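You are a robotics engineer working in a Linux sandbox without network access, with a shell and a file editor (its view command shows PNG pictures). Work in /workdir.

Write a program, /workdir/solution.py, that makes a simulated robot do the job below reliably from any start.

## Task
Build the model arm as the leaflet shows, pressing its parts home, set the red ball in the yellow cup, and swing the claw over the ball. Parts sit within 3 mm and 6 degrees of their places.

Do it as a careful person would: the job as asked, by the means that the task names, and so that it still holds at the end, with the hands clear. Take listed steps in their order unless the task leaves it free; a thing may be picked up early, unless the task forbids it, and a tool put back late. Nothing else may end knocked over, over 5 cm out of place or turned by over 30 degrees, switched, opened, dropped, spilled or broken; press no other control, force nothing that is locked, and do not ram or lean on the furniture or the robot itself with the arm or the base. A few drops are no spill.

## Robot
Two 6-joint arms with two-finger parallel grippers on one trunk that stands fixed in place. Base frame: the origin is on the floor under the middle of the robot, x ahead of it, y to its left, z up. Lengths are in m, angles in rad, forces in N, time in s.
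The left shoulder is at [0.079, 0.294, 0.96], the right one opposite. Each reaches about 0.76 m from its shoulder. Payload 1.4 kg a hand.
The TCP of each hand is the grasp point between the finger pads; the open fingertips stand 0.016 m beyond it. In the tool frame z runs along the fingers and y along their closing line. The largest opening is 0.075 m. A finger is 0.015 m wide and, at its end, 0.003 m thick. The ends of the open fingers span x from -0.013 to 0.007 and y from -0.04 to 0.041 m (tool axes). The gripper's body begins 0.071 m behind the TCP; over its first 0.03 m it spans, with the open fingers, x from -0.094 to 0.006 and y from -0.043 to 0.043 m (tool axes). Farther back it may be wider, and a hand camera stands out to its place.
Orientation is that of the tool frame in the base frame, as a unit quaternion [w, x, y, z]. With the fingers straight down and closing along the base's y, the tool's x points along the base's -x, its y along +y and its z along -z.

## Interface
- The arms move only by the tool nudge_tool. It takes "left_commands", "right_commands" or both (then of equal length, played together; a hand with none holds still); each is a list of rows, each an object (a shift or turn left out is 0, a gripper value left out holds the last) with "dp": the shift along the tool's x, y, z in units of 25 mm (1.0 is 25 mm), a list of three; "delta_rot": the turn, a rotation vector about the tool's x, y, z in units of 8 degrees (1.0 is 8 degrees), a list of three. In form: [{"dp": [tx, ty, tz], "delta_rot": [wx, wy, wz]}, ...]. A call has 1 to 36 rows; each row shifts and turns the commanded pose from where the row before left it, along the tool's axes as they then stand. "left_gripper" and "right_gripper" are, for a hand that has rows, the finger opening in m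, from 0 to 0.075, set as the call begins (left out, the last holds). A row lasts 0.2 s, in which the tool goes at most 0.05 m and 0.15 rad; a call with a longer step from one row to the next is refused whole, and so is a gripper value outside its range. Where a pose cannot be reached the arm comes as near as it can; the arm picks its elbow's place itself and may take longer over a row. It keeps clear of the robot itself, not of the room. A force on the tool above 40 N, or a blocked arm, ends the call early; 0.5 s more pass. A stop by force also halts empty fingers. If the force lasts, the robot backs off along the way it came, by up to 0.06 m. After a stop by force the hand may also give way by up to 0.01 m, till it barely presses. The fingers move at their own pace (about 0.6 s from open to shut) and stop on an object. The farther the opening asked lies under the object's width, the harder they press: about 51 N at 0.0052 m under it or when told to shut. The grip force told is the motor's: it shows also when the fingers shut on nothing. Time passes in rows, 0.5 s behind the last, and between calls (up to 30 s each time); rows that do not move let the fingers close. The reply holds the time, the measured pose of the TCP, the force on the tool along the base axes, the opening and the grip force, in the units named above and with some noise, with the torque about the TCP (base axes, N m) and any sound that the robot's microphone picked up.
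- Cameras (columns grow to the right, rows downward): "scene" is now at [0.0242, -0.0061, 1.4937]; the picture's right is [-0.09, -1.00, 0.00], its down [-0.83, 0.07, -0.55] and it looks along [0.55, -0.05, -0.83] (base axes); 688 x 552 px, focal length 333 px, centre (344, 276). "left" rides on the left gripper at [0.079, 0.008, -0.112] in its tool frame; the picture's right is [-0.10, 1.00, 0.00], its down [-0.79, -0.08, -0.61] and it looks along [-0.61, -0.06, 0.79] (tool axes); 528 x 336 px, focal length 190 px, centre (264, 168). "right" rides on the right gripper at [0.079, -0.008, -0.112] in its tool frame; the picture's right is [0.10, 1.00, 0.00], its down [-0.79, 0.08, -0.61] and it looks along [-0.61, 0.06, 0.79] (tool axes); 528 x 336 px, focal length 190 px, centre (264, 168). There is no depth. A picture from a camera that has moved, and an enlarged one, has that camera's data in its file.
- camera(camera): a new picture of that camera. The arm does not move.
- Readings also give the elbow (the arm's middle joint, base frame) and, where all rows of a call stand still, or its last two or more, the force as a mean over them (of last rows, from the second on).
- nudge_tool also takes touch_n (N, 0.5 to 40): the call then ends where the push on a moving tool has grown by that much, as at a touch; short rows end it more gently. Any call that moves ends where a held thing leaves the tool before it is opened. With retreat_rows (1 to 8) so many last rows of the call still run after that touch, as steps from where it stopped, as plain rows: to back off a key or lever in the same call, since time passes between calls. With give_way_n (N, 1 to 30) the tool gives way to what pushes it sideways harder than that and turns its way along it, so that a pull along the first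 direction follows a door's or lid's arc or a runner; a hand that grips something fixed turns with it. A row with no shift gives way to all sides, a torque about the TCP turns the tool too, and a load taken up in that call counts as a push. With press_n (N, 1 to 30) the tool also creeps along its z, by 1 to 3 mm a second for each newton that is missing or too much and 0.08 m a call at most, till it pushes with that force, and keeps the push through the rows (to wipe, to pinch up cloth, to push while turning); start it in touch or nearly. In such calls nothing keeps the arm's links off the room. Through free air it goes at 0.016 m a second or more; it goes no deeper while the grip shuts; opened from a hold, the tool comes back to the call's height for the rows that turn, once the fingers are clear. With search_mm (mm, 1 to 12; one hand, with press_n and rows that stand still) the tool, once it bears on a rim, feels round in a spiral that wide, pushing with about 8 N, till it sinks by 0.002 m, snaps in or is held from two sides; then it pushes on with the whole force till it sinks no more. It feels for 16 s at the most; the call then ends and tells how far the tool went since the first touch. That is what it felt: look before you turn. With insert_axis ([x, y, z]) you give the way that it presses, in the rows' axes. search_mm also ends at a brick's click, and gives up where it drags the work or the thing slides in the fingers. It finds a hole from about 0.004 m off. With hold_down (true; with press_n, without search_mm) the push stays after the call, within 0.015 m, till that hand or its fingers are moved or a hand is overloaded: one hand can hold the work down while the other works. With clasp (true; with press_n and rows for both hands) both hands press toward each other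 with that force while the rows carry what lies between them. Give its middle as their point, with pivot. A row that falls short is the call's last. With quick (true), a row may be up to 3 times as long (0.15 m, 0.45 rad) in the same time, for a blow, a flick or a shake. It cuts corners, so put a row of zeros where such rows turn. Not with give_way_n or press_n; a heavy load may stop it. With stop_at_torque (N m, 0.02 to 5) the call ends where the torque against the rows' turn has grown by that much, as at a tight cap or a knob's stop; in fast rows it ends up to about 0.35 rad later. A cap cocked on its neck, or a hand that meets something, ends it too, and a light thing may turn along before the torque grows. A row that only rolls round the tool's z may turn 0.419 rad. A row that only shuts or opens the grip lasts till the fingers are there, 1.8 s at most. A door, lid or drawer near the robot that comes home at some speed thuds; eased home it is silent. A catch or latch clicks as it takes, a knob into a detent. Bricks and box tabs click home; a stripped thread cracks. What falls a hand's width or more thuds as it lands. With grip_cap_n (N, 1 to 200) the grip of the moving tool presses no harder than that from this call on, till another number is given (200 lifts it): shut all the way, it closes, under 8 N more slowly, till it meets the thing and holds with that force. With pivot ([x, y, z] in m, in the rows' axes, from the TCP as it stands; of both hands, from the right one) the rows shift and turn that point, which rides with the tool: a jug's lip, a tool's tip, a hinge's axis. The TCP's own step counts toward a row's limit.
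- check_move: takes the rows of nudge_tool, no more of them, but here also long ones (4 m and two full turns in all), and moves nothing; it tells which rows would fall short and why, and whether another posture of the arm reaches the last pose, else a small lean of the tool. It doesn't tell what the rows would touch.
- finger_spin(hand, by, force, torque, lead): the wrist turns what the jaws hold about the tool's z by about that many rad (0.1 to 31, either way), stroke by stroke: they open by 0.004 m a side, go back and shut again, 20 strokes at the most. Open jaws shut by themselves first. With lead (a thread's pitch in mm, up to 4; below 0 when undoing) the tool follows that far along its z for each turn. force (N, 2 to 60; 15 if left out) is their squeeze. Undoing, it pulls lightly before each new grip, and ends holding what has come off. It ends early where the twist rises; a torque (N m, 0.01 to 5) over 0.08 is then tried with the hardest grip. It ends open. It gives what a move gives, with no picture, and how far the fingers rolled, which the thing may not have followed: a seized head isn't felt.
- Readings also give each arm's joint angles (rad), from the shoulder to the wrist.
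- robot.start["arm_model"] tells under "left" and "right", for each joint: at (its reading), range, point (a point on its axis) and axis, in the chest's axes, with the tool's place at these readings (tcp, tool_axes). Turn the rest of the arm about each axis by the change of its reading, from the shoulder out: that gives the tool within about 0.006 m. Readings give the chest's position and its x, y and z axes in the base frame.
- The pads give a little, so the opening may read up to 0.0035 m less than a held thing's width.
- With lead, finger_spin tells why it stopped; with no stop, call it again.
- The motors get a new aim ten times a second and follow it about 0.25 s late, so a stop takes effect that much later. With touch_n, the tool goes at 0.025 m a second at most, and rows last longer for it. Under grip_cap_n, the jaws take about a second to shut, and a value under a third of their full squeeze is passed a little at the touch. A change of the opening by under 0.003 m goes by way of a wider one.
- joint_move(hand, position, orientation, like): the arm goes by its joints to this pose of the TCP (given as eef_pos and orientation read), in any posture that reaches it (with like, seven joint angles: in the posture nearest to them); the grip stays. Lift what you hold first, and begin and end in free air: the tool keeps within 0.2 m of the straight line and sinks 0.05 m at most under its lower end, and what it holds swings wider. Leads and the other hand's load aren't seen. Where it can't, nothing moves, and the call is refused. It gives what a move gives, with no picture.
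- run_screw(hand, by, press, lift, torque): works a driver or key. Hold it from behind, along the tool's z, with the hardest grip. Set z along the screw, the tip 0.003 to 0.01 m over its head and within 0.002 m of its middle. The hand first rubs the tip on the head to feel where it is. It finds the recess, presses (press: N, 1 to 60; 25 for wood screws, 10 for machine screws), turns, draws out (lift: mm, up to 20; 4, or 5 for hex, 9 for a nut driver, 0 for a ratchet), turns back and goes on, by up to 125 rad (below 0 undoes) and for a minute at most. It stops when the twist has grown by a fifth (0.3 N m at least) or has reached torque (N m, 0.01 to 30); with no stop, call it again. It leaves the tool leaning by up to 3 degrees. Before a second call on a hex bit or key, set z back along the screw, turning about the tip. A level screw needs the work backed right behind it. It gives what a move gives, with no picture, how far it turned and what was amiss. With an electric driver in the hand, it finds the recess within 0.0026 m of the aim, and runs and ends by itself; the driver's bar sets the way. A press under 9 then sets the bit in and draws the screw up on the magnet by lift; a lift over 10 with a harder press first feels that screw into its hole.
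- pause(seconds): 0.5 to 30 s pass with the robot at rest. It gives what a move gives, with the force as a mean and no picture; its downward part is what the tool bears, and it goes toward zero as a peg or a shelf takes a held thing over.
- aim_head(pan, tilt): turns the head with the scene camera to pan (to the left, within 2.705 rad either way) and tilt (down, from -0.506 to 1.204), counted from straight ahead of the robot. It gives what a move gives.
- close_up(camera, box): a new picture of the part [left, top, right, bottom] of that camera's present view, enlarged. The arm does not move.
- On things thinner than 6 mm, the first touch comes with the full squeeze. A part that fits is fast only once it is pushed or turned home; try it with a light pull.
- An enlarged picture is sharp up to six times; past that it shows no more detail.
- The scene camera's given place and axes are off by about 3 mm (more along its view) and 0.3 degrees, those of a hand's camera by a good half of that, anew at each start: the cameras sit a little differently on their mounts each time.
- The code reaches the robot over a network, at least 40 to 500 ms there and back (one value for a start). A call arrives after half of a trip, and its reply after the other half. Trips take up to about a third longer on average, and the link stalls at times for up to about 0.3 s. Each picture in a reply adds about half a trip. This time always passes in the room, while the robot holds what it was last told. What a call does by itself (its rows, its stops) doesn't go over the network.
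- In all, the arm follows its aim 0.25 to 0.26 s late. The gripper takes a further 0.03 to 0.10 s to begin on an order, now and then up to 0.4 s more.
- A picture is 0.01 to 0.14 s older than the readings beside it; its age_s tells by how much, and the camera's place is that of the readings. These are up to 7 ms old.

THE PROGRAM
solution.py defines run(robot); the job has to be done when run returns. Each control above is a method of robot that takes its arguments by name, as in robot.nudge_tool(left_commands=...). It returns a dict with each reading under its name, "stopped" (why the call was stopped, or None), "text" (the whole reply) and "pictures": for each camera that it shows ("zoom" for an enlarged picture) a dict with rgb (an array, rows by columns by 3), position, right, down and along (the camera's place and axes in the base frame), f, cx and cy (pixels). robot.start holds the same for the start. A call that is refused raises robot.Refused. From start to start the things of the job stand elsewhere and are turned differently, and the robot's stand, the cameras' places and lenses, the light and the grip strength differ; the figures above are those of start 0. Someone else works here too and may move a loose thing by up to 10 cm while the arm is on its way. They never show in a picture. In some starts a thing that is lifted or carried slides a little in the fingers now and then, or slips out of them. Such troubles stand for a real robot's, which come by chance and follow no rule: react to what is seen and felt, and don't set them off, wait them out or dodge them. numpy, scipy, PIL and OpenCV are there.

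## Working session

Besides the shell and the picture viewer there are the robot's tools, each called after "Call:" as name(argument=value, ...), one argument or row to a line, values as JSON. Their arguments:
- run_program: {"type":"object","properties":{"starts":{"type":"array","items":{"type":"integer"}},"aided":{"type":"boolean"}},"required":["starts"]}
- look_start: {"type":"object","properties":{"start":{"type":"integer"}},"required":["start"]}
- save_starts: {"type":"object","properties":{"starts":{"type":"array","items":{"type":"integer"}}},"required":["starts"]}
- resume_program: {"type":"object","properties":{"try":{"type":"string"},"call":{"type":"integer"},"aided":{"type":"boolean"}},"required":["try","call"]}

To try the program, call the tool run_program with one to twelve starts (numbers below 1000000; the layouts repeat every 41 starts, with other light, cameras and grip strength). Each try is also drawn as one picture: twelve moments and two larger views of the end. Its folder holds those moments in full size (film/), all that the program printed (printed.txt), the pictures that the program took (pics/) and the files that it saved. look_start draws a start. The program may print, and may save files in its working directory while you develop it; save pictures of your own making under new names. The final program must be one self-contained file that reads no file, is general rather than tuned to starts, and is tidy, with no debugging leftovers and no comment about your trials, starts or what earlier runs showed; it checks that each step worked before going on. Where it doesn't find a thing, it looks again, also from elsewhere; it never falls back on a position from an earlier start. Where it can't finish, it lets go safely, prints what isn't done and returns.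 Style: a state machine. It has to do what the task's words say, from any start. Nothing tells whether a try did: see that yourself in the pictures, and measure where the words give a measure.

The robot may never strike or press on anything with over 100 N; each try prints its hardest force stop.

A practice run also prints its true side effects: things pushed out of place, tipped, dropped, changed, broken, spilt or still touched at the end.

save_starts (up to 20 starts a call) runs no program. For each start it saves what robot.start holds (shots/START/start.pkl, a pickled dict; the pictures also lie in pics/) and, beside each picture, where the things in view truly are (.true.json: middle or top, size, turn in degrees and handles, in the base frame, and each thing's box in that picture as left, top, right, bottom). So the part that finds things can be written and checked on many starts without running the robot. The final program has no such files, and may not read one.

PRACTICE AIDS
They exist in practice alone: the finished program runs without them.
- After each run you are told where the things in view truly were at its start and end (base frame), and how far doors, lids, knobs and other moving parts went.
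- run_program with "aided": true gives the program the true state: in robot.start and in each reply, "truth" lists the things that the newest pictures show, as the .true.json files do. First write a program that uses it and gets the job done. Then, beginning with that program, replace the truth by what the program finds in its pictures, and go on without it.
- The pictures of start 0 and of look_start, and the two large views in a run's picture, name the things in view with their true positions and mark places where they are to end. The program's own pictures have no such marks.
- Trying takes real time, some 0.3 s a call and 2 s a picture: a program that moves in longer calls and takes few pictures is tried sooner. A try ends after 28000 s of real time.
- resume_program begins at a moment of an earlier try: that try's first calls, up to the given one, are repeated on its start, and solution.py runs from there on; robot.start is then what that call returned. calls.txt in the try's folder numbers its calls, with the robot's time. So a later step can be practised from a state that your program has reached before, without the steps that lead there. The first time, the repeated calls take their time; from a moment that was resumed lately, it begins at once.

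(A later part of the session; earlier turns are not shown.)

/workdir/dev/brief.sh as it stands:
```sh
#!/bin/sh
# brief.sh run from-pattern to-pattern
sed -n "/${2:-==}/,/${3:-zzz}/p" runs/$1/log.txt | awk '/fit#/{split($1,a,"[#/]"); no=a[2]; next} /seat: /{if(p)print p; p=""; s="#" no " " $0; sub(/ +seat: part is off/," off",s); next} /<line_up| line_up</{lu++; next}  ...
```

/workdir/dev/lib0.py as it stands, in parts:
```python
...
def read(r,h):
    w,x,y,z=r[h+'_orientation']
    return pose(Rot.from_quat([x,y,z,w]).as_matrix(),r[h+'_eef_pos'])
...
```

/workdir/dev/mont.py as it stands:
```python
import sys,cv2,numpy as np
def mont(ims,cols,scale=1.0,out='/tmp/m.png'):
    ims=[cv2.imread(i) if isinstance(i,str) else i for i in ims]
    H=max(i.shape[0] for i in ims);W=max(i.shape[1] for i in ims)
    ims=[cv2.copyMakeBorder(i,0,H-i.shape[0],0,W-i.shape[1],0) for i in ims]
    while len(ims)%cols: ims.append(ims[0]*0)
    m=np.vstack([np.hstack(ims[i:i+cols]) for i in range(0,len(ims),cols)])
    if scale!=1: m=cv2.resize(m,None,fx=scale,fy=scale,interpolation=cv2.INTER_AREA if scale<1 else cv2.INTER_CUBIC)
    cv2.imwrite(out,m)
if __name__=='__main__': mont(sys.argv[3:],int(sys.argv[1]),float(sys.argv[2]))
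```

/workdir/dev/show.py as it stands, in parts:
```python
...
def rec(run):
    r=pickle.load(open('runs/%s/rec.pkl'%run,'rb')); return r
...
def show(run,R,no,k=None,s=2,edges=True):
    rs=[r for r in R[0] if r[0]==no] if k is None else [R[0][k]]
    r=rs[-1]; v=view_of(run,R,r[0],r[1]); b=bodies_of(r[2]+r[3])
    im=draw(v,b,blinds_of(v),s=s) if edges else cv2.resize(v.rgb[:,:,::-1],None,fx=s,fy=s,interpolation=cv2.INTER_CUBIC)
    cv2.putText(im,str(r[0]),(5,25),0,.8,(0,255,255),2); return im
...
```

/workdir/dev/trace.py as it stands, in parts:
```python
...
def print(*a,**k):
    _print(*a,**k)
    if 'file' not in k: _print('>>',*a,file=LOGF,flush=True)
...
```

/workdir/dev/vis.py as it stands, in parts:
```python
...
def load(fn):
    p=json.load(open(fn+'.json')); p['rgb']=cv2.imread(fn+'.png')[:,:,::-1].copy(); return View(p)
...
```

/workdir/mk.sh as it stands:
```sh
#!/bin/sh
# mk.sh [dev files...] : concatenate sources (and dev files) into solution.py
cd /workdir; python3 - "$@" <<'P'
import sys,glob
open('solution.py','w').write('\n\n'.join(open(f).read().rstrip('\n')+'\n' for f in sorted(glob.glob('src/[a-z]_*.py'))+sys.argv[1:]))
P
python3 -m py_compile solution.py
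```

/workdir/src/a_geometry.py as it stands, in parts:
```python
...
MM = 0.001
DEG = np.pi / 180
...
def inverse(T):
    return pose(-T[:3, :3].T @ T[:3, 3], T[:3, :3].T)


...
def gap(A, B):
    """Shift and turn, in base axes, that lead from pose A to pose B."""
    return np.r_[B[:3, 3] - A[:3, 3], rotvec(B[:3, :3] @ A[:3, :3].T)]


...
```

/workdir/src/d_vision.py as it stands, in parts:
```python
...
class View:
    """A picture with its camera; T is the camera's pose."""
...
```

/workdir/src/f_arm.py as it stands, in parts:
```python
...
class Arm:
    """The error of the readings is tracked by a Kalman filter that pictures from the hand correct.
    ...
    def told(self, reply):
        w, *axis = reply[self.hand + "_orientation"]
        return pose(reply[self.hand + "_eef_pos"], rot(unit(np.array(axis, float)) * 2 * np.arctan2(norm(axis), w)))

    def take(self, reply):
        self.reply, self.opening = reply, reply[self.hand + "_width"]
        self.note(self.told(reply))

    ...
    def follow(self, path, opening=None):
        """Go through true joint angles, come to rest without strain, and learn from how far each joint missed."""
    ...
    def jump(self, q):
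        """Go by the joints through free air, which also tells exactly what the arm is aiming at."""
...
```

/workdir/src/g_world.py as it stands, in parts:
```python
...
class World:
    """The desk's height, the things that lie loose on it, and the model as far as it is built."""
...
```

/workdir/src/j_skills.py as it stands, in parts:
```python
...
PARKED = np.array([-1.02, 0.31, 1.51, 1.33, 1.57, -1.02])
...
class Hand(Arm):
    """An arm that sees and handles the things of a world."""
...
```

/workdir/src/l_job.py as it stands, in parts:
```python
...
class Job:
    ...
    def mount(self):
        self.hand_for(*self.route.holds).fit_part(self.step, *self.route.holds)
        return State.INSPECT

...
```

```bash
cd /workdir; for s in 8 9; do echo "#### $s"; W=330 dev/brief.sh 018_start$s; done
```

```text
#### 8
== 0 call 0 BEGIN  
== 0 call 3 SURVEY  
  (survey cpu 17s)
  world leaf(673,65,131) boar(488,178,33) ball(625,-364,26) cup(543,166,15) cont(522,328,20) boom(423,250,27) stru(489,89,47) oran(487,240,26) gree(470,35,20) blue(554,240,20) weig(365,59,5) weig(368,242,5) jaw(388,-30,10) jaw(655,-206,10) missing [] swing 55.1
== 0 call 12 PICK cup L(543,166,5)t0/g58 c0.3 route 7.4
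== 44 call 22 STAGE cup L(495,150,5)t1/g58 c0.5 route 7.5
 p1 [ 1.6 0.9 -1.3]
== 59 call 33 PICK cup R(496,151,5)t50/g58 c1.5 route 4.1
== 91 call 49 MOUNT cup R(466,-334,16)t50/g58 c0.4 route 0.4
#13 off [3.7 0.1 15.9 | 0.0 -0.2 0.0] swing 53.5 grip [3.7 -1.6 0.4 | -0.3 -0.8 -0.0] lu4
 l0.0 [1.2 0.1 8.6] l1.5 [1.6 0.3 8.8] l3.0 [1.8 0.2 8.9] l4.5 [2.1 0. 9.1]
    after#14 off [2.8 0.4 9.0 | -0.0 -0.1 0.0] swing 53.5 grip [3.7 -1.6 0.3 | -0.4 -0.6 -0.0]
#16 off [3.2 -0.0 14.3 | -0.7 -0.1 0.0] swing 53.7 grip [3.6 -1.5 0.2 | -0.4 -0.9 -0.0] lu6
 l0.0 [0.5 0.3 9. ] l1.5 [1.1 0.4 9.1] l3.0 [1.3 0.7 9.1] l4.5 [1.6 0.6 9.4]
    after#17 off [2.4 -0.1 9.0 | -0.2 0.3 0.0] swing 53.7 grip [3.5 -1.5 0.2 | -0.4 -0.5 -0.0]
#19 off [3.7 -0.0 11.5 | 0.1 0.4 -0.0] swing 53.9 grip [3.4 -1.5 0.1 | -0.4 -0.7 -0.0] lu5
 l0.0 [0.4 0.1 9.1] l1.5 [ 0.5 -0.3 9.1] l3.0 [1.1 1. 9.1] l4.5 [1.4 0.9 9.3]
    after#20 off [3.1 0.8 9.1 | 0.3 0.5 -0.0] swing 53.9 grip [3.4 -1.5 0.1 | -0.3 -0.5 -0.0]
#22 off [2.9 -0.8 14.6 | -1.5 0.4 0.0] swing 53.6 grip [3.5 -1.5 0.0 | -0.4 -1.1 -0.0] lu11
 l0.0 [0.8 0.3 8.9] l1.5 [1.1 0.6 9.1] l3.0 [1.4 0.3 9.2] l4.5 [1.6 0.1 9.1]
    after#23 off [-0.1 0.3 9.3 | -0.7 0.3 0.0] swing 53.7 grip [3.3 -1.5 0.0 | -0.4 -0.6 -0.0]
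#25 off [2.9 0.2 12.4 | -1.3 -0.4 0.0] swing 53.6 grip [3.4 -1.5 -0.1 | -0.3 -0.6 -0.0] lu8
 l0.0 [ 0.9 -0. 9.3] l1.5 [1.4 0.3 9.4] l3.0 [1.5 1.6 9.5] l4.5 [1.9 0.3 9.7]
    after#26 off [1.9 2.3 9.4 | 0.0 0.0 -0.0] swing 53.6 grip [3.4 -1.5 -0.1 | -0.4 -0.5 -0.0]
#28 off [3.9 -1.6 13.9 | 0.1 0.0 -0.0] swing 53.7 grip [3.3 -1.5 0.0 | -0.5 -0.7 -0.0] lu5
 l0.0 [ 1.5 -0.7 9.6] l1.5 [ 1.8 -0.4 9.8] l3.0 [2.1 0. 9.8] l4.5 [2.1 0.1 9.9]
    after#29 off [3.2 -0.8 9.4 | -0.1 -0.0 0.0] swing 53.8 grip [3.2 -1.5 -0.1 | -0.4 -0.5 -0.0]
!! Trouble: the cup does not go home
>> Trouble: the cup does not go home.
== 203 call 145 RECOVER  
== 205 call 146 SURVEY  
  world leaf(673,65,131) boar(488,178,33) ball(625,-364,26) cont(522,328,20) boom(423,250,27) stru(489,89,47) oran(487,240,26) gree(470,35,20) blue(554,240,20) weig(365,59,5) weig(368,242,5) jaw(388,-30,10) jaw(655,-206,10) missing [] swing 55.1
== 210 call 157 MOUNT cup R(466,-334,16)t50/g58 c0.6 route 0.6
#32 off [4.1 -0.9 15.9 | 0.1 -1.5 -0.0] swing 53.9 grip [3.3 -1.5 -0.1 | -0.4 -0.7 -0.0] lu1
 l0.0 [1. 1.5 9.7] l1.5 [1.1 1. 9.8] l3.0 [1.3 0.3 9.7] l4.5 [1.6 0.6 9.8]
    after#33 off [2.4 1.3 9.4 | 0.7 -0.5 -0.0] swing 53.9 grip [3.2 -1.4 -0.0 | -0.5 -0.6 -0.0]
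#35 off [3.3 -1.4 15.0 | -0.6 -1.1 0.0] swing 53.8 grip [3.4 -1.5 -0.1 | -0.5 -0.9 -0.0] lu7
 l0.0 [ 0. -0.8 9.4] l1.5 [ 0.2 -0.9 9.5] l3.0 [ 0.4 -0.6 9.6] l4.5 [ 0.5 -0.9 9.7]
    after#36 off [0.7 0.9 9.5 | 0.3 -0.4 -0.0] swing 53.7 grip [3.3 -1.5 -0.1 | -0.5 -0.6 -0.0]
#38 off [6.5 -0.0 15.9 | -0.0 -1.2 -0.0] swing 54.1 grip [3.3 -1.6 -0.1 | -0.4 -0.8 -0.0] lu7
 l0.0 [1.3 0.8 9.5] l1.5 [1.5 1.6 9.7] l3.0 [1.5 1.1 9.7] l4.5 [1.6 0.2 9.7]
    after#39 off [3.4 0.6 9.3 | 0.1 -0.5 0.0] swing 54.1 grip [3.3 -1.5 -0.1 | -0.5 -0.5 -0.0]
#41 off [2.2 -1.7 14.2 | -0.8 0.4 0.0] swing 54.0 grip [3.5 -1.6 -0.0 | -0.5 -0.9 -0.0] lu6
 l0.0 [-0. 0.2 7.6] l1.5 [-0.1 -1.5 7.4] l3.0 [-0.5 -0. 4.1] p2 [-1. -1. 1.4]SNAP
== 288 call 217 INSPECT  
>> The cup is in place.
== 288 call 218 PICK blue L(554,240,5)t0/g45 c0.2 route 4.4
== 315 call 231 STAGE blue L(420,100,5)t0/g45 c0.4 route 4.3
 p1 [-0. 0.6 -0.1]
== 342 call 244 PICK blue R(420,101,6)t20/g45 c0.2 route 0.8
== 372 call 257 MOUNT blue R(414,-248,16)t20/g45 c0.3 route 0.3
>> capped at 260
>> calls 261, time 383, cpu 52
#### 9
== 0 call 0 BEGIN  
== 0 call 3 SURVEY  
  (survey cpu 19s)
  world leaf(680,121,131) boar(496,234,33) ball(463,-358,26) cup(505,187,15) cont(544,379,20) boom(430,307,27) stru(566,128,47) oran(495,297,26) gree(426,141,20) blue(561,297,20) weig(373,86,5) weig(374,211,5) jaw(658,-186,10) jaw(489,81,15) missing [] swing 54.9
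== 0 call 12 PICK cup R(505,187,5)t44/g58 c0.8 route 2.9
== 58 call 26 MOUNT cup R(499,-272,16)t43/g58 c0.5 route 0.5
#6 off [3.2 0.4 12.4 | 0.6 -0.6 0.0] swing 54.7 grip [-0.1 1.1 0.2 | -0.2 0.1 -0.0] lu6
 l0.0 [-0.8 -0.1 5.5] l1.5 [-1.1 0.6 3.4] p2 [-0.8 0.8 -0.8]SNAP
== 87 call 43 INSPECT  
>> The cup is in place.
== 87 call 44 PICK blue L(561,297,5)t45/g45L c2.3 route 4.2
== 123 call 61 MOUNT blue L(448,-185,16)t42/g45 c0.2 route 0.2
#16 off [0.3 8.6 0.5 | 7.8 0.0 1.2] swing 55.0 grip [-1.1 -2.0 7.2 | 1.1 -23.9 -0.9] lu10
 l0.0 [ 7.6 8.3 18.9] l1.5 [ 6. 7.3 18.6] l3.0 [ 5.5 6.5 18.6] l4.5 [ 5.4 6.7 18.6]
    after#17 off [6.9 9.4 18.9 | 0.6 3.5 3.3] swing 54.8 grip [-0.8 -2.0 7.3 | 1.4 -23.5 -1.2]
#22 off [6.0 6.8 20.4 | 0.3 2.0 2.1] swing 55.0 grip [-0.4 -2.0 7.5 | 1.7 -23.7 -1.4] lu0
 l0.0 [ 4.8 4.9 19.7] l1.5 [ 5.1 5.2 19.7] l3.0 [ 5.1 5. 19.6] l4.5 [ 5.5 5.1 19.6]
    after#23 off [6.1 6.7 20.2 | 0.6 1.4 2.1] swing 52.5 grip [-0.5 -1.9 7.5 | 1.2 -23.9 -1.3]
#28 off [5.7 6.5 20.3 | 0.2 1.5 1.8] swing 53.9 grip [-0.6 -1.9 7.5 | 1.4 -23.6 -1.2] lu0
 l0.0 [ 2.6 4.4 20. ] l1.5 [ 2.7 4.2 19.5] l3.0 [ 3.2 4.4 19.6] l4.5 [ 3.6 4.6 19.8]
    after#29 off [6.4 6.5 20.0 | 0.6 1.8 2.2] swing 51.4 grip [-0.6 -1.9 7.5 | 1.2 -23.9 -1.3]
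#34 off [6.8 5.9 21.5 | -0.2 1.9 2.2] swing 54.7 grip [-0.8 -1.9 7.4 | 1.3 -23.5 -1.2] lu0
 l0.0 [ 9. 5.6 21.2] l1.5 [ 7.6 4.3 21.1] l3.0 [ 7.3 3.8 21.3] l4.5 [ 8. 4.1 21. ]
    after#35 off [7.8 5.7 21.6 | -0.4 1.8 2.5] swing 52.5 grip [-0.9 -1.9 7.4 | 0.9 -23.4 -1.0]
#40 off [6.5 5.7 21.8 | -0.2 1.7 2.1] swing 54.2 grip [-0.6 -1.9 7.5 | 0.9 -23.7 -1.1] lu0
 l0.0 [ 6.8 2.7 21.5] l1.5 [ 6.4 2.2 21.5] l3.0 [ 6.4 1.7 21.8] l4.5 [ 5.5 1.3 21.4]
    after#41 off [8.1 5.6 22.2 | -0.6 3.0 2.7] swing 51.6 grip [-0.6 -1.8 7.5 | 1.5 -23.5 -1.2]
#46 off [6.5 4.1 20.2 | 0.0 1.5 2.0] swing 53.6 grip [-0.8 -1.8 7.5 | 1.3 -23.4 -1.0] lu6
 l0.0 [ 7. 4.4 20.5] l1.5 [ 6.9 4. 20.6] l3.0 [ 6.2 3.5 20.4] l4.5 [ 5.9 3. 20.5]
    after#47 off [7.9 3.9 20.9 | -0.3 1.5 2.5] swing 51.4 grip [-0.9 -1.8 7.5 | 0.9 -23.2 -1.1]
!! Trouble: the blue motor does not go home
  (mount cpu 13s)
>> Trouble: the blue motor does not go home.
== 289 call 177 RECOVER  
== 291 call 178 SURVEY  
  world leaf(680,121,131) boar(495,234,33) ball(463,-358,26) cont(544,379,20) boom(430,307,27) stru(565,128,47) oran(495,297,26) gree(426,141,20) weig(373,86,6) weig(374,211,5) jaw(658,-186,10) jaw(489,81,15) missing [] swing 55.0
  (choose cpu 18s)
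== 302 call 190 STAGE blue L(535,200,25)t25/g45 c0.0 route 0.0
 p1 [ 0.3 -0.2 -15.4]
!! Trouble: the blue is not where it was seen
>> Trouble: the blue is not where it was seen.
== 354 call 204 RECOVER  
== 360 call 206 SURVEY  
  world leaf(680,121,132) boar(495,234,33) ball(463,-358,26) cont(544,379,20) boom(430,307,27) stru(566,128,47) oran(495,297,26) gree(426,141,20) weig(373,86,6) weig(374,211,5) jaw(658,-186,10) jaw(489,81,15) blue(551,198,20) missing [] swing 55.0
== 365 call 217 PICK blue L(551,198,5)t44/g45 c0.3 route 4.1
== 403 call 230 STAGE blue L(445,-50,16)t44/g37 c1.1 route 5.7
 p1 [ 0.7 -1.5 -0.1]
== 431 call 244 PICK blue R(446,-49,17)t10/g75 c0.1 route 1.2
== 465 call 259 MOUNT blue R(448,-186,16)t9/g75 c0.2 route 0.2
>> capped at 260
>> calls 261, time 469, cpu 81
```

```bash
cd /workdir; sed -n '/MOUNT controller/,/#46/p' runs/018_start1/log.txt | cut -c1-190 | head -110
```

```text
== 251 call 149 MOUNT controller R(408,-424,16)t10/g54 c1.7 route 1.7
   257 r travel<hover<fit_part n23 at [ 415.2 -427.1  827. ] miss [-4.2 0.9 -0.9 | 0.2 0.6 0.9] w47.7 F [2.5, -1.0, -1.6] 
     fit#35/145 find_load controller [-3.1 0.1 0.2 | -0.0 -0.1 0.2] m0.91 n273
     fit#35/146 find_self 4 [-5.3 2.7 -2.1 | 0.2 0.8 -0.7] m0.60 n515
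     fit#35/147 find_self 4 [-5.6 1.0 -1.1 | -0.2 0.8 0.2] m0.88 n525
     fit#35/148 find_model turntable [-0.0 -0.0 -0.0 | 0.0 -0.0 -0.6] m0.94 n231
    seat: part is off [11.0 -0.3 54.7 | 0.0 -1.7 -0.9] swing 55.3 grip [3.1 -0.1 0.7 | -0.0 0.1 -0.2]
   260 r go<align<fit_part n8 at [ 410.5 -425.   786.5] miss [3.4 -1.8 3.4 | -0.5 -0.6 0.1] w47.7 F [0.1, -0.1, -1.7] 
     fit#36/149 find_load controller [-3.1 0.0 0.1 | -0.3 0.0 0.3] m0.93 n273
     fit#36/150 find_self 4 [-1.2 1.5 -0.4 | 0.1 0.1 0.2] m0.79 n395
     fit#36/151 find_model turntable [-0.0 0.0 0.0 | 0.0 -0.0 -0.2] m0.94 n235
    seat: part is off [2.3 1.9 13.3 | -0.2 -0.4 -0.1] swing 55.1 grip [3.1 -0.1 0.7 | 0.3 -0.0 -0.3]
   261 r line_up<align<fit_part n3 at [ 410.9 -427.7  786.9] miss [1.8 1.7 0.5 | -0.1 -0.1 0.4] w47.7 F [-0.7, 0.2, -1.7] 
   262 r line_up<align<fit_part n3 at [ 411.5 -427.2  787. ] miss [0.8 1.0 -0.2 | -0.1 -0.1 0.2] w47.7 F [2.8, -0.9, -2.0] 
   264 r line_up<align<fit_part n3 at [ 411.9 -425.7  787. ] miss [0.3 -0.6 -0.1 | -0.0 -0.2 0.2] w47.7 F [0.4, 0.1, -2.1] 
   265 r line_up<align<fit_part n3 at [ 412.2 -425.2  787. ] miss [0.2 -1.2 0.1 | -0.1 -0.0 -0.0] w47.7 F [1.2, -0.3, -1.4] 
   266 r line_up<align<fit_part n3 at [ 412.  -425.7  787. ] miss [0.2 -0.4 0.0 | -0.1 -0.0 0.3] w47.7 F [-0.1, -1.1, -1.9] 
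   267 r line_up<align<fit_part n3 at [ 413.6 -425.7  786.7] miss [-1.1 -0.2 0.3 | 0.1 0.3 -0.1] w47.7 F [-0.7, -0.4, -2.0] 
     fit#37/152 find_load controller [-3.1 0.0 0.1 | -0.3 -0.0 0.2] m0.94 n273
     fit#37/153 find_self 4 [-0.1 0.5 -0.5 | -0.0 -0.0 0.1] m0.79 n381
     fit#37/154 find_model turntable [-0.0 0.0 0.0 | 0.0 -0.0 -0.1] m0.95 n226
    seat: part is off [4.4 1.9 13.6 | -0.2 -0.8 0.2] swing 55.0 grip [3.1 -0.1 0.7 | 0.3 0.0 -0.2]
   269 r line_up<align<fit_part n3 at [ 411.6 -427.8  787.4] miss [1.3 1.7 0.3 | -0.2 0.0 0.1] w47.7 F [-0.6, 0.6, -1.6] 
   270 r line_up<align<fit_part n3 at [ 411.9 -427.3  787.3] miss [0.4 1.1 -0.0 | 0.1 0.0 0.1] w47.7 F [-1.2, 0.2, -2.0] 
   271 r line_up<align<fit_part n3 at [ 412.5 -427.1  787.3] miss [-0.3 0.7 -0.1 | 0.2 0.1 -0.0] w47.7 F [2.3, -0.5, -1.3] 
   272 r line_up<align<fit_part n3 at [ 412.6 -425.4  787.1] miss [-0.2 -1.0 0.1 | -0.0 -0.1 -0.5] w47.7 F [-0.2, -0.3, -1.2] 
   273 r line_up<align<fit_part n3 at [ 412.4 -426.1  787.1] miss [-0.1 -0.1 0.0 | 0.1 0.1 0.1] w47.7 F [-0.7, -0.8, -1.4] 
     fit#38/155 find_load controller [-3.1 0.0 0.1 | -0.3 0.0 0.2] m0.93 n273
     fit#38/156 find_self 4 [-0.2 0.1 0.1 | -0.0 0.0 0.0] m0.81 n369
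     fit#38/157 find_model turntable [-0.0 0.0 0.0 | 0.0 0.0 0.0] m0.95 n223
    seat: part is off [3.5 2.3 13.7 | -0.1 -0.5 0.4] swing 55.1 grip [3.1 -0.1 0.7 | 0.3 -0.0 -0.2]
   275 r line_up<align<fit_part n3 at [ 411.4 -428.3  787.3] miss [1.6 2.2 0.5 | -0.0 0.0 0.4] w47.7 F [1.6, -1.7, -1.3] 
   276 r line_up<align<fit_part n3 at [ 412.7 -426.1  787. ] miss [-0.3 -0.2 0.2 | -0.1 -0.0 0.0] w47.7 F [1.9, -1.4, -1.9] 
     fit#39/158 find_load controller [-3.1 0.0 0.1 | -0.3 0.0 0.2] m0.94 n273
     fit#39/159 find_self 4 [0.2 -0.2 -0.1 | -0.0 -0.1 -0.0] m0.81 n360
     fit#39/160 find_model turntable [-0.0 0.0 0.0 | 0.0 -0.0 0.0] m0.95 n221
    seat: part is off [3.2 2.1 13.7 | -0.1 -0.4 0.1] swing 55.1 grip [3.1 -0.1 0.7 | 0.3 -0.0 -0.2]
   278 r line_up<align<fit_part n3 at [ 411.3 -427.9  787.6] miss [1.8 1.8 0.2 | -0.1 -0.1 0.1] w47.7 F [-1.6, 0.5, -2.8] 
   279 r line_up<align<fit_part n3 at [ 412.4 -426.3  787.5] miss [0.3 -0.1 -0.0 | 0.1 -0.1 -0.0] w47.7 F [0.7, -1.8, -1.7] 
   280 r lean<push_home<fit_part n2 at [ 410.1 -426.2  782.9]  w47.7 F [-2.7, 1.2, 3.4] 
      lean 0.0 N part-point [-0.8 -0.4  9. ]
   281 r lean<push_home<fit_part n2 at [ 410.  -426.   782.6]  w47.7 F [-3.0, 1.9, 4.4] 
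      lean 1.5 N part-point [-1.  -0.2  8.7]
   282 r lean<push_home<fit_part n2 at [ 410.3 -425.6  782.7]  w47.7 F [-3.1, 1.4, 5.7] 
      lean 3.0 N part-point [-0.7  0.1  8.8]
   283 r lean<push_home<fit_part n2 at [ 410.1 -425.7  782.4]  w47.7 F [-4.1, 1.0, 8.2] 
      lean 4.5 N part-point [-1.   0.1  8.5]
   284 r relax<fit_part<mount n1 at [ 410.2 -425.6  783.8]  w47.7 F [-0.8, 0.0, 1.5] 
     fit#40/161 find_load controller [-3.1 0.0 0.2 | -0.4 -0.0 0.2] m0.92 n273
     fit#40/162 find_self 4 [-1.0 0.3 -0.2 | 0.0 0.2 0.0] m0.81 n353
     fit#40/163 find_model turntable [-0.0 0.0 0.0 | 0.0 0.0 0.0] m0.94 n216
    seat: part is off [1.3 2.3 10.4 | -0.2 0.2 0.1] swing 55.2 grip [3.1 -0.1 0.7 | 0.3 0.0 -0.2]
   286 r go<fit_part<mount n5 at [ 412.1 -426.4  790.5] miss [0.3 2.9 -0.7 | 0.1 0.3 0.1] w47.7 F [0.7, -0.1, -1.9] 
     fit#41/164 find_load controller [-3.1 0.0 0.1 | -0.4 0.0 0.3] m0.93 n273
     fit#41/165 find_self 4 [0.4 -0.4 -0.1 | -0.1 -0.1 -0.0] m0.80 n369
     fit#41/166 find_model turntable [-0.0 0.0 0.0 | 0.0 0.0 -0.1] m0.95 n221
    seat: part is off [2.4 2.0 16.9 | -0.1 0.2 0.2] swing 55.1 grip [3.1 -0.1 0.7 | 0.3 -0.0 -0.3]
   287 r line_up<align<fit_part n3 at [ 411.5 -427.8  790.9] miss [3.2 1.2 0.1 | -0.1 -0.3 0.0] w47.7 F [-0.5, 0.0, -1.4] 
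   288 r line_up<align<fit_part n3 at [ 413.6 -426.3  790.9] miss [0.8 -0.5 -0.1 | -0.2 -0.3 0.0] w47.7 F [0.4, -0.7, -1.8] 
   290 r line_up<align<fit_part n3 at [ 414.2 -426.2  790.7] miss [0.4 -0.4 0.2 | -0.1 -0.1 -0.1] w47.7 F [-0.6, -0.1, -1.4] 
   291 r line_up<align<fit_part n3 at [ 413.6 -427.9  790.7] miss [0.5 1.3 0.1 | 0.1 -0.0 0.1] w47.7 F [-0.6, 0.6, -1.4] 
   292 r line_up<align<fit_part n3 at [ 413.9 -427.3  790.6] miss [0.1 0.5 -0.0 | 0.1 0.0 0.1] w47.7 F [0.5, -0.4, -1.5] 
   293 r line_up<align<fit_part n3 at [ 413.9 -426.3  790.9] miss [0.1 -0.5 -0.4 | -0.0 -0.1 0.0] w47.7 F [0.7, -0.2, -1.2] 
     fit#42/167 find_load controller [-3.1 0.0 0.1 | -0.3 0.0 0.3] m0.94 n273
     fit#42/168 find_self 4 [-0.3 -0.4 -0.0 | -0.0 0.0 -0.1] m0.81 n390
     fit#42/169 find_model turntable [-0.0 0.0 0.0 | 0.0 0.0 0.0] m0.95 n234
    seat: part is off [5.2 2.3 17.1 | 0.0 -0.5 0.2] swing 55.1 grip [3.1 -0.1 0.7 | 0.3 -0.0 -0.3]
   295 r line_up<align<fit_part n3 at [ 413.6 -428.   790.8] miss [1.4 1.3 0.5 | -0.1 0.0 -0.0] w47.7 F [-0.6, -1.0, -1.9] 
   296 r line_up<align<fit_part n3 at [ 413.7 -427.6  790.6] miss [0.3 1.0 0.1 | 0.1 0.1 0.1] w47.7 F [0.3, -0.2, -1.2] 
   297 r line_up<align<fit_part n3 at [ 414.1 -426.2  790.7] miss [-0.1 -0.6 -0.2 | -0.0 -0.1 -0.1] w47.7 F [0.6, -0.6, -1.9] 
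   298 r line_up<align<fit_part n3 at [ 414.  -427.8  790.9] miss [0.5 1.0 -0.1 | -0.1 -0.1 0.1] w47.7 F [0.9, -0.7, -1.3] 
   299 r line_up<align<fit_part n3 at [ 414.7 -426.4  790.8] miss [-0.4 -0.6 0.0 | 0.1 -0.0 0.0] w47.7 F [0.6, -0.3, -1.2] 
   300 r line_up<align<fit_part n3 at [ 414.3 -427.   790.9] miss [0.1 0.1 -0.0 | 0.1 -0.0 -0.1] w47.7 F [-0.8, 0.8, -1.7] 
     fit#43/170 find_load controller [-3.1 0.0 0.1 | -0.3 0.0 0.3] m0.94 n273
     fit#43/171 find_self 4 [-0.6 -0.4 -0.1 | -0.0 0.1 -0.0] m0.81 n388
     fit#43/172 find_model turntable [-0.0 0.0 0.0 | 0.0 0.0 0.0] m0.95 n233
    seat: part is off [5.4 1.3 17.2 | -0.3 -0.5 0.3] swing 55.1 grip [3.1 -0.1 0.7 | 0.3 -0.0 -0.3]
   302 r line_up<align<fit_part n3 at [ 414.  -427.4  791.1] miss [1.0 0.7 0.2 | -0.1 0.1 0.2] w47.7 F [-0.3, -0.9, -1.2] 
   303 r line_up<align<fit_part n3 at [ 414.4 -427.   791.1] miss [0.1 0.2 0.0 | -0.2 -0.0 -0.1] w47.7 F [1.2, -0.6, -1.2] 
     fit#44/173 find_load controller [-3.1 0.1 0.1 | -0.3 0.0 0.3] m0.93 n273
     fit#44/174 find_self 4 [-0.0 0.3 -0.1 | 0.0 -0.0 0.1] m0.80 n383
     fit#44/175 find_model turntable [-0.0 0.0 0.0 | 0.0 0.0 -0.1] m0.95 n231
    seat: part is off [5.2 0.6 17.3 | -0.5 -0.4 0.1] swing 55.0 grip [3.1 -0.1 0.8 | 0.3 -0.0 -0.3]
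   305 r line_up<align<fit_part n3 at [ 413.6 -427.8  791.2] miss [1.4 1.0 0.2 | 0.1 -0.1 0.3] w47.7 F [-0.6, -0.5, -1.2] 
   306 r line_up<align<fit_part n3 at [ 414.4 -427.2  791. ] miss [0.2 0.4 0.1 | -0.2 -0.0 0.4] w47.7 F [-0.2, 0.3, -1.5] 
     fit#45/176 find_load controller [-3.1 0.0 0.1 | -0.4 0.0 0.3] m0.93 n273
     fit#45/177 find_self 4 [-0.0 0.7 0.0 | 0.1 0.0 0.2] m0.80 n377
     fit#45/178 find_model turntable [-0.0 0.0 0.0 | 0.0 0.0 -0.0] m0.95 n227
    seat: part is off [4.9 0.1 17.4 | -0.8 -0.3 -0.2] swing 55.0 grip [3.1 -0.1 0.8 | 0.3 -0.0 -0.3]
   308 r line_up<align<fit_part n3 at [ 414.1 -428.4  791.1] miss [1.1 1.6 0.4 | -0.1 0.1 0.2] w47.7 F [-0.1, -1.3, -2.3] 
   309 r line_up<align<fit_part n3 at [ 414.5 -427.5  791. ] miss [0.1 0.6 0.0 | 0.1 -0.1 -0.0] w47.7 F [0.3, 0.2, -2.1] 
   310 r line_up<align<fit_part n3 at [ 414.6 -427.2  791.3] miss [0.0 0.2 -0.4 | -0.2 0.1 0.0] w47.7 F [-0.5, -0.2, -1.0] 
   311 r lean<push_home<fit_part n2 at [ 410.6 -426.1  783. ]  w47.7 F [-3.7, 0.1, 3.4] 
      lean 0.0 N part-point [-0.6 -0.2  9.1]
   312 r lean<push_home<fit_part n2 at [ 410.6 -426.5  782.9]  w47.7 F [-2.7, 1.5, 5.6] 
      lean 1.5 N part-point [-0.6 -0.6  9. ]
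   313 r lean<push_home<fit_part n2 at [ 410.7 -426.1  782.8]  w47.7 F [-3.8, 0.8, 6.8] 
      lean 3.0 N part-point [-0.5 -0.2  8.9]
   314 r lean<push_home<fit_part n2 at [ 410.6 -426.2  782.4]  w47.7 F [-3.2, 1.3, 7.4] 
      lean 4.5 N part-point [-0.6 -0.4  8.6]
   315 r relax<fit_part<mount n1 at [ 411.  -426.3  783.8]  w47.7 F [-0.7, 1.1, 1.5] 
     fit#46/179 find_load controller [-3.1 0.1 0.2 | -0.5 0.1 0.2] m0.92 n273
```

```bash
cd /workdir; ls runs/018_start1 | head -20; ls runs/018_start1/pics | tail -3; sed -n '150,165p' runs/018_start1/calls.txt | cut -c1-200; cat > /tmp/x.py <<'E'
exec(open('dev/show.py').read().split("if __name__")[0])
R=rec('018_start1')
m0=None
for p in R[1]:
    if p[1]!='right': continue
    m0=p[4] if m0 is None else m0
    g=gap(m0,p[4]); print(p[0],(g[:3]*1000).round(2),(g[3:]/DEG).round(2),'aim-read',((p[3]-p[2])*1000).round(1),p[2].round(2))
E
python3 /tmp/x.py | head -50
```

```text
calls.txt
film
film.png
log.txt
pics
printed.txt
rec.pkl
solution.py
v000.jpg
v001.jpg
v002.jpg
v003.jpg
v004.jpg
v005.jpg
v006.jpg
v007.jpg
v008.jpg
v009.jpg
v010.jpg
v011.jpg
280_zoom.png
284_zoom.json
284_zoom.png
150 257.1 s nudge_tool
151 257.2 s close_up
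152 259.7 s nudge_tool
153 259.8 s close_up
154 261.2 s nudge_tool
155 262.4 s nudge_tool
156 263.6 s nudge_tool
157 264.8 s nudge_tool
158 265.9 s nudge_tool
159 267.1 s nudge_tool
160 267.2 s close_up
161 268.6 s nudge_tool
162 269.8 s nudge_tool
163 271.0 s nudge_tool
164 272.2 s nudge_tool
165 273.4 s nudge_tool
0 [0. 0. 0.] [0. 0. 0.] aim-read [ -3.5  -0.7  19.3 -11.3  10.   -1.1] [ 0.59  0.63  1.49  0.49  1.51 -0.09]
1 [0. 0. 0.] [0. 0. 0.] aim-read [ 0.   0.3  7.5 -8.1 -1.3 -5.3] [ 0.64  0.78  1.52  0.25  1.56 -0.08]
2 [0. 0. 0.] [0. 0. 0.] aim-read [-3.5 -4.7 13.2 -4.5  2.2 -7.4] [ 0.41  0.57  1.63  0.32  1.2  -0.56]
3 [0. 0. 0.] [0. 0. 0.] aim-read [-3.6 -5.6  6.5 -5.6 -1.6 -7.2] [ 0.45  0.77  1.61  0.12  1.23 -0.54]
4 [0. 0. 0.] [0. 0. 0.] aim-read [-0.4 -2.3  5.7 -6.7  2.1 -3.3] [ 0.47  0.86  1.57  0.06  1.23 -0.53]
5 [0. 0. 0.] [0. 0. 0.] aim-read [ -3.5 -19.4  18.4 -15.7  -2.   -5.2] [ 0.47  0.78  1.53  0.18  1.23 -0.53]
6 [-0.04  0.02 -0.18] [ 0.01 -0.    0.02] aim-read [ -5.5  -2.4 -11.7   1.    4.6  10.5] [-0.18  0.87  1.29  0.24  1.7   0.11]
7 [-0.01 -0.06 -0.33] [-0.01 -0.02  0.03] aim-read [ -1.7  -4.3   5.9 -12.3   2.5  -0.6] [-0.19  0.93  1.33  0.13  1.69  0.09]
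8 [-0.03 -0.   -0.38] [-0.   -0.03  0.05] aim-read [-1.1 -6.1  4.  -8.7 -1.9  0.1] [-0.19  0.93  1.33  0.13  1.69  0.08]
9 [-0.03 -0.03 -0.46] [ 0.   -0.04  0.04] aim-read [ -1.6 -10.4  -0.6  -0.7  -1.3  -4.7] [-0.19  0.83  1.41  0.18  1.69  0.09]
17 [ 0.1  -0.06 -0.36] [ 0.02 -0.06  0.04] aim-read [-4.4 -4.4  6.3 19.6  0.6 -1.2] [0.62 0.99 0.73 1.22 1.74 0.9 ]
18 [ 0.15 -0.01 -0.36] [ 0.02 -0.05  0.03] aim-read [-2.7  0.6 -0.9  5.  -2.5  2.1] [0.6  1.06 0.92 0.98 1.73 0.88]
19 [ 0.19 -0.03 -0.31] [ 0.01 -0.06  0.02] aim-read [-2.8  4.2 -4.3  5.8 -3.2  0.3] [0.6  1.1  0.95 0.91 1.73 0.88]
20 [ 0.17 -0.06 -0.34] [-0.   -0.04  0.04] aim-read [ -1.5 -17.8  -2.5  -4.   -0.6   0.5] [0.6  1.08 0.86 1.05 1.73 0.88]
21 [ 0.13 -0.04 -0.35] [-0.01 -0.06  0.03] aim-read [ -0.6   2.  -13.9  12.6  -3.  -11. ] [-0.33  1.06  0.78  1.04  1.54 -0.32]
22 [ 0.09  0.05 -0.35] [-0.02 -0.05  0.04] aim-read [  1.6 -11.2  -7.9   2.2   2.5   2.4] [-0.34  1.08  0.91  0.91  1.54 -0.34]
23 [ 0.06  0.07 -0.34] [-0.02 -0.05  0.04] aim-read [ -1.3  -6.2 -17.8   1.9  -1.8   3.6] [-0.34  1.02  0.89  1.01  1.54 -0.34]
31 [-0.12  0.08 -0.3 ] [-0.04 -0.06  0.05] aim-read [-5.8 -9.8  9.  -7.  -3.8  0.3] [0.61 0.99 0.74 1.17 1.61 0.04]
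32 [-0.28  0.15 -0.26] [-0.03 -0.06  0.05] aim-read [ -2.7 -10.1  19.6  -9.6  -2.2   3.8] [0.61 1.06 0.9  0.92 1.61 0.03]
33 [-0.44  0.12 -0.26] [-0.04 -0.06  0.05] aim-read [-2.1 -4.8  4.8 -5.7 -2.8  0.8] [0.61 1.11 0.94 0.84 1.61 0.04]
34 [-0.57  0.18 -0.23] [-0.03 -0.05  0.04] aim-read [ -2.7 -31.8  12.5 -15.3  -1.9   2.7] [0.61 1.08 0.86 0.97 1.61 0.04]
35 [-0.57  0.18 -0.23] [-0.03 -0.05  0.04] aim-read [-10.1 -17.1  14.9  -1.   -3.8 -20.4] [-0.29  0.44  1.87  0.8   1.42 -1.86]
36 [-0.57  0.18 -0.23] [-0.03 -0.05  0.04] aim-read [ -9.  -16.1  -1.9  -3.1   5.   -5.3] [-0.28  0.51  1.95  0.66  1.42 -1.87]
37 [-0.57  0.18 -0.23] [-0.03 -0.05  0.04] aim-read [ -9.9 -13.    1.9  -0.8   3.4  -7.9] [-0.28  0.51  1.95  0.66  1.42 -1.87]
38 [-0.57  0.18 -0.23] [-0.03 -0.05  0.04] aim-read [-10.4 -11.1   2.1  -3.    3.3  -8.5] [-0.28  0.51  1.95  0.66  1.42 -1.88]
39 [-0.57  0.18 -0.23] [-0.03 -0.05  0.04] aim-read [ -8.7 -13.    4.1  -5.    4.3  -6.4] [-0.28  0.51  1.95  0.66  1.42 -1.87]
40 [-0.57  0.18 -0.23] [-0.03 -0.05  0.04] aim-read [-9.4 -6.7  0.3 -4.4  2.6 -7.7] [-0.28  0.52  1.95  0.66  1.43 -1.87]
41 [-0.57  0.18 -0.23] [-0.03 -0.05  0.04] aim-read [ -1.1 -11.5   4.2  -3.8   2.7  -0.2] [-0.28  0.51  1.94  0.68  1.43 -1.87]
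42 [-0.57  0.18 -0.23] [-0.03 -0.05  0.04] aim-read [-10.2 -11.6   3.1  -8.    3.1  -6.8] [-0.28  0.51  1.94  0.67  1.42 -1.87]
43 [-0.57  0.18 -0.23] [-0.03 -0.05  0.04] aim-read [ -7.8 -11.2   1.   -7.4   2.5  -4.8] [-0.29  0.51  1.94  0.67  1.43 -1.87]
44 [-0.57  0.18 -0.23] [-0.03 -0.05  0.04] aim-read [ -6.4 -13.2   4.5 -10.9   5.8  -2.7] [-0.28  0.51  1.94  0.67  1.43 -1.87]
45 [-0.57  0.18 -0.23] [-0.03 -0.05  0.04] aim-read [ -7.1 -11.4   2.5  -8.6   4.5 -10.2] [-0.28  0.5   1.94  0.67  1.43 -1.87]
46 [-0.57  0.18 -0.23] [-0.03 -0.05  0.04] aim-read [ -8.3  -8.3   3.3 -11.2   6.4  -5.1] [-0.28  0.53  1.93  0.67  1.43 -1.87]
47 [-0.57  0.18 -0.23] [-0.03 -0.05  0.04] aim-read [-5.9 -9.7 -2.4 -5.   3.4 -2.8] [-0.28  0.51  1.93  0.69  1.43 -1.86]
48 [-0.57  0.18 -0.23] [-0.03 -0.05  0.04] aim-read [-10.5 -12.1   1.9  -9.3   2.1  -8. ] [-0.28  0.51  1.93  0.68  1.42 -1.87]
49 [-0.57  0.18 -0.23] [-0.03 -0.05  0.04] aim-read [ -7.6 -12.5   2.2  -8.4   1.8 -10.3] [-0.28  0.51  1.93  0.68  1.43 -1.87]
50 [-0.57  0.18 -0.23] [-0.03 -0.05  0.04] aim-read [ -7.8  -9.6  -2.   -5.4   2.9 -10.9] [-0.28  0.51  1.93  0.68  1.43 -1.87]
51 [-0.57  0.18 -0.23] [-0.03 -0.05  0.04] aim-read [ -9.4 -10.3  -2.8  -3.9   2.   -8.1] [-0.28  0.51  1.93  0.68  1.43 -1.87]
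52 [-0.57  0.18 -0.23] [-0.03 -0.05  0.04] aim-read [-7.  -7.1 -1.  -9.5  5.7 -7. ] [-0.28  0.53  1.93  0.68  1.43 -1.87]
53 [-0.57  0.18 -0.23] [-0.03 -0.05  0.04] aim-read [ -2.7 -13.1   5.4  -7.4   2.2  -2.6] [-0.28  0.52  1.91  0.7   1.43 -1.87]
54 [-0.57  0.18 -0.23] [-0.03 -0.05  0.04] aim-read [ -7.6 -10.2  -1.2  -1.9   3.9 -10.9] [-0.28  0.5   1.95  0.66  1.43 -1.85]
55 [-0.57  0.18 -0.23] [-0.03 -0.05  0.04] aim-read [ -8.9 -12.5   0.9  -4.1   3.6  -7.7] [-0.28  0.5   1.95  0.66  1.43 -1.87]
56 [-0.57  0.18 -0.23] [-0.03 -0.05  0.04] aim-read [ -9.2 -11.4   0.5  -4.1   2.5  -9.3] [-0.28  0.5   1.95  0.66  1.43 -1.87]
57 [-0.57  0.18 -0.23] [-0.03 -0.05  0.04] aim-read [ -8.1 -12.4   1.   -4.5   3.6  -8.3] [-0.28  0.5   1.95  0.66  1.44 -1.87]
```

```bash
cd /workdir; ls runs/018_start1/pics | tr '\n' ' ' | cut -c1-900; echo; cat runs/018_start1/pics/284_zoom.json; echo; cat runs/018_start1/pics/280_zoom.json; echo; cat dev/e17.py; ls runs/017*/ | head -20
```

```text
000_left.json 000_left.png 000_right.json 000_right.png 000_scene.json 000_scene.png 004_scene.json 004_scene.png 005_zoom.json 005_zoom.png 006_zoom.json 006_zoom.png 007_zoom.json 007_zoom.png 008_zoom.json 008_zoom.png 009_zoom.json 009_zoom.png 010_zoom.json 010_zoom.png 011_zoom.json 011_zoom.png 012_zoom.json 012_zoom.png 015_zoom.json 015_zoom.png 017_zoom.json 017_zoom.png 024_scene.json 024_scene.png 025_zoom.json 025_zoom.png 026_zoom.json 026_zoom.png 027_zoom.json 027_zoom.png 028_zoom.json 028_zoom.png 029_zoom.json 029_zoom.png 030_zoom.json 030_zoom.png 031_zoom.json 031_zoom.png 032_zoom.json 032_zoom.png 035_zoom.json 035_zoom.png 037_zoom.json 037_zoom.png 042_zoom.json 042_zoom.png 046_zoom.json 046_zoom.png 049_zoom.json 049_zoom.png 051_zoom.json 051_zoom.png 054_zoom.json 054_zoom.png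 064_zoom.json 064_zoom.png 070_zoom.json 070_zoom.png 072_zoom.json 072_zoom.png 0

{"position": [0.4104, -0.5129, 0.8999], "right": [-0.9902, -0.1163, -0.0772], "down": [-0.1371, 0.7062, 0.6946], "along": [-0.0263, 0.6984, -0.7153], "f": 404.8, "cx": 257.3, "cy": 218.0, "age_s": 0.031}
{"position": [0.4102, -0.5129, 0.8996], "right": [-0.9903, -0.1153, -0.0775], "down": [-0.1365, 0.7053, 0.6957], "along": [-0.0256, 0.6995, -0.7142], "f": 414.7, "cx": 256.9, "cy": 220.6, "age_s": 0.043}
import pickle,os
def run(robot):
    print(os.getcwd()); rng=np.random.default_rng(int(abs(robot.start['left_eef_pos'][0])*1e4)); L=[]
    w=World(); H={h:Hand(robot,h,w) for h in('left','right')}
    for h in H.values(): h.jump(PARKED)
    side=rng.choice(['left','right','right']); a=H[side]; s=1 if side=='left' else -1
    head=rng.uniform(-.5,.5); tilt=rng.uniform(0,35)*DEG; R=rot(EZ*head)@rot(-EY*tilt)@np.diag([-1.,1,-1])@rot(EZ*rng.uniform(-1,1))
    q,room=a.chain.solve(pose((rng.uniform(.36,.44),s*rng.uniform(.1,.3),.88),R)); print(side,q,room); a.jump(q)
    F=Arm.FRICTION; sag=np.array([0,-7,0,0,0,0])*1e-3
    def do(tag,aims):
        a.send(list(aims)); L.append((tag,np.array(aims),a.motors.copy(),a.reply['time'],a.reply[side+'_force']))
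    def hold(tag): do(tag,[a.aim])
    for k in list(range(0,16))+list(range(16,-16,-1))+list(range(-16,1)): do('stair',[q+sag+F*k/8])
    for rep in range(14):
        d=rng.choice([-1,1],6)*(F+rng.uniform(-.002,.012,6)); c=a.motors.copy()
        do('centre',[c+sag]); do('step',[c+sag+d]); hold('hold')
    for rep in range(30):
        d=rng.choice([-1,1],6)*(F*rng.uniform(.9,1.3,6)+rng.uniform(0,.012,6)); c=a.motors.copy(); n=1+rep%2
        if rep==0: do('centre',[c+sag])
        do('pulse%d'%n,[c+sag+d]*n+[c+sag])
    for rep in range(24):
        c=q+sag+rng.uniform(-.006,.006,6); n=1+rep%2; m=(6,6,10,10)[rep%4]
        do('dither%d_%d'%(n,m),[c+F*amp*(-1)**i for i,amp in enumerate(np.linspace(1.9 if n==1 else 1.5,.8,m)) for _ in range(n)]+[c])
    pickle.dump((side,q,L),open('log.pkl','wb'))
runs/017_start0/:
calls.txt
film
film.png
log.pkl
pics
printed.txt
solution.py

runs/017_start1/:
calls.txt
film
film.png
log.pkl
pics
printed.txt
solution.py

runs/017_start2/:
calls.txt
```

```bash
cd /workdir; cat > dev/e19.py <<'E'
np.set_printoptions(precision=2,suppress=True,linewidth=220)
def run(robot):
    w=World(); H={h:Hand(robot,h,w) for h in('left','right')}
    for h in H.values(): h.jump(PARKED)
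    a=H['right']; m0=a.mount.copy()
    def cam(): return View(robot.close_up(camera='right',box=[100,100,300,227])["pictures"]["zoom"]).T
    def g(A,B): s=gap(A,B); return '%s %s'%(s[:3]/MM,s[3:]/DEG)
    for q in ([-0.28,0.3,1.75,0.66,1.42,-1.87],[0.4,.6,1.1,.9,1.6,0.04]):
        q=np.array(q); a.jump(q)
        for d in (0,.008,-.008,.05):
            if d: a.follow([a.q+d*np.array([1,0,0,0,0,0])])
            T1=a.told(a.reply); C1=cam(); r=robot.pause(seconds=1.0); T2=a.told(r); C2=cam()
            print(d,'told1->cam1',g(T1,C1@inverse(m0)),'told1->told2',g(T1,T2),'told2->cam2',g(T2,C2@inverse(m0)),'j0',a.reply['right_joint angles'][0],r['right_joint angles'][0])
            a.take(r)
E
./mk.sh dev/e19.py; cat > /tmp/x.py <<'E'
exec(open('dev/vis.py').read())
class R: pass
m0=None
for s in range(0,8):
    r=R(); r.start=pickle.load(open('shots/%d/start.pkl'%s,'rb')); a=Arm(r,'right'); m0=a.mount if m0 is None else m0
    g=gap(m0,a.mount); print(s,g[:3]*1000,g[3:]/DEG, r.start['right_orientation'],r.start['right_eef_pos'])
E
python3 /tmp/x.py
```

```text
0 [0. 0. 0.] [0. 0. 0.] [0.011, -0.009, 1.0, -0.002] [0.3219, -0.0958, 0.963]
1 [1.57 0.22 0.02] [-0.01  0.04 -0.1 ] [0.01, -0.011, 1.0, 0.005] [0.311, -0.3112, 0.9595]
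2 [2.   0.18 0.15] [ 0.12 -0.08  0.01] [0.005, -0.005, 1.0, 0.01] [0.3316, -0.2147, 0.9588]
3 [ 0.09 -1.09  0.32] [-0.06 -0.05 -0.03] [0.005, -0.004, 1.0, 0.006] [0.3281, -0.2217, 0.9865]
4 [ 0.01 -1.52  0.07] [-0.06 -0.09  0.05] [0.0, -0.008, 1.0, 0.012] [0.3075, -0.1231, 0.9631]
5 [ 2.14 -2.38 -0.23] [ 0.17 -0.02 -0.03] [0.003, -0.008, 1.0, 0.012] [0.31, -0.122, 0.959]
6 [ 0.97  0.36 -0.09] [-0.03 -0.04 -0.09] [0.005, -0.004, 1.0, 0.0] [0.3318, -0.2184, 0.9577]
7 [ 0.22 -1.67  0.17] [-0.05 -0.15 -0.06] [0.004, -0.004, 1.0, 0.011] [0.291, -0.2657, 0.9571]
```

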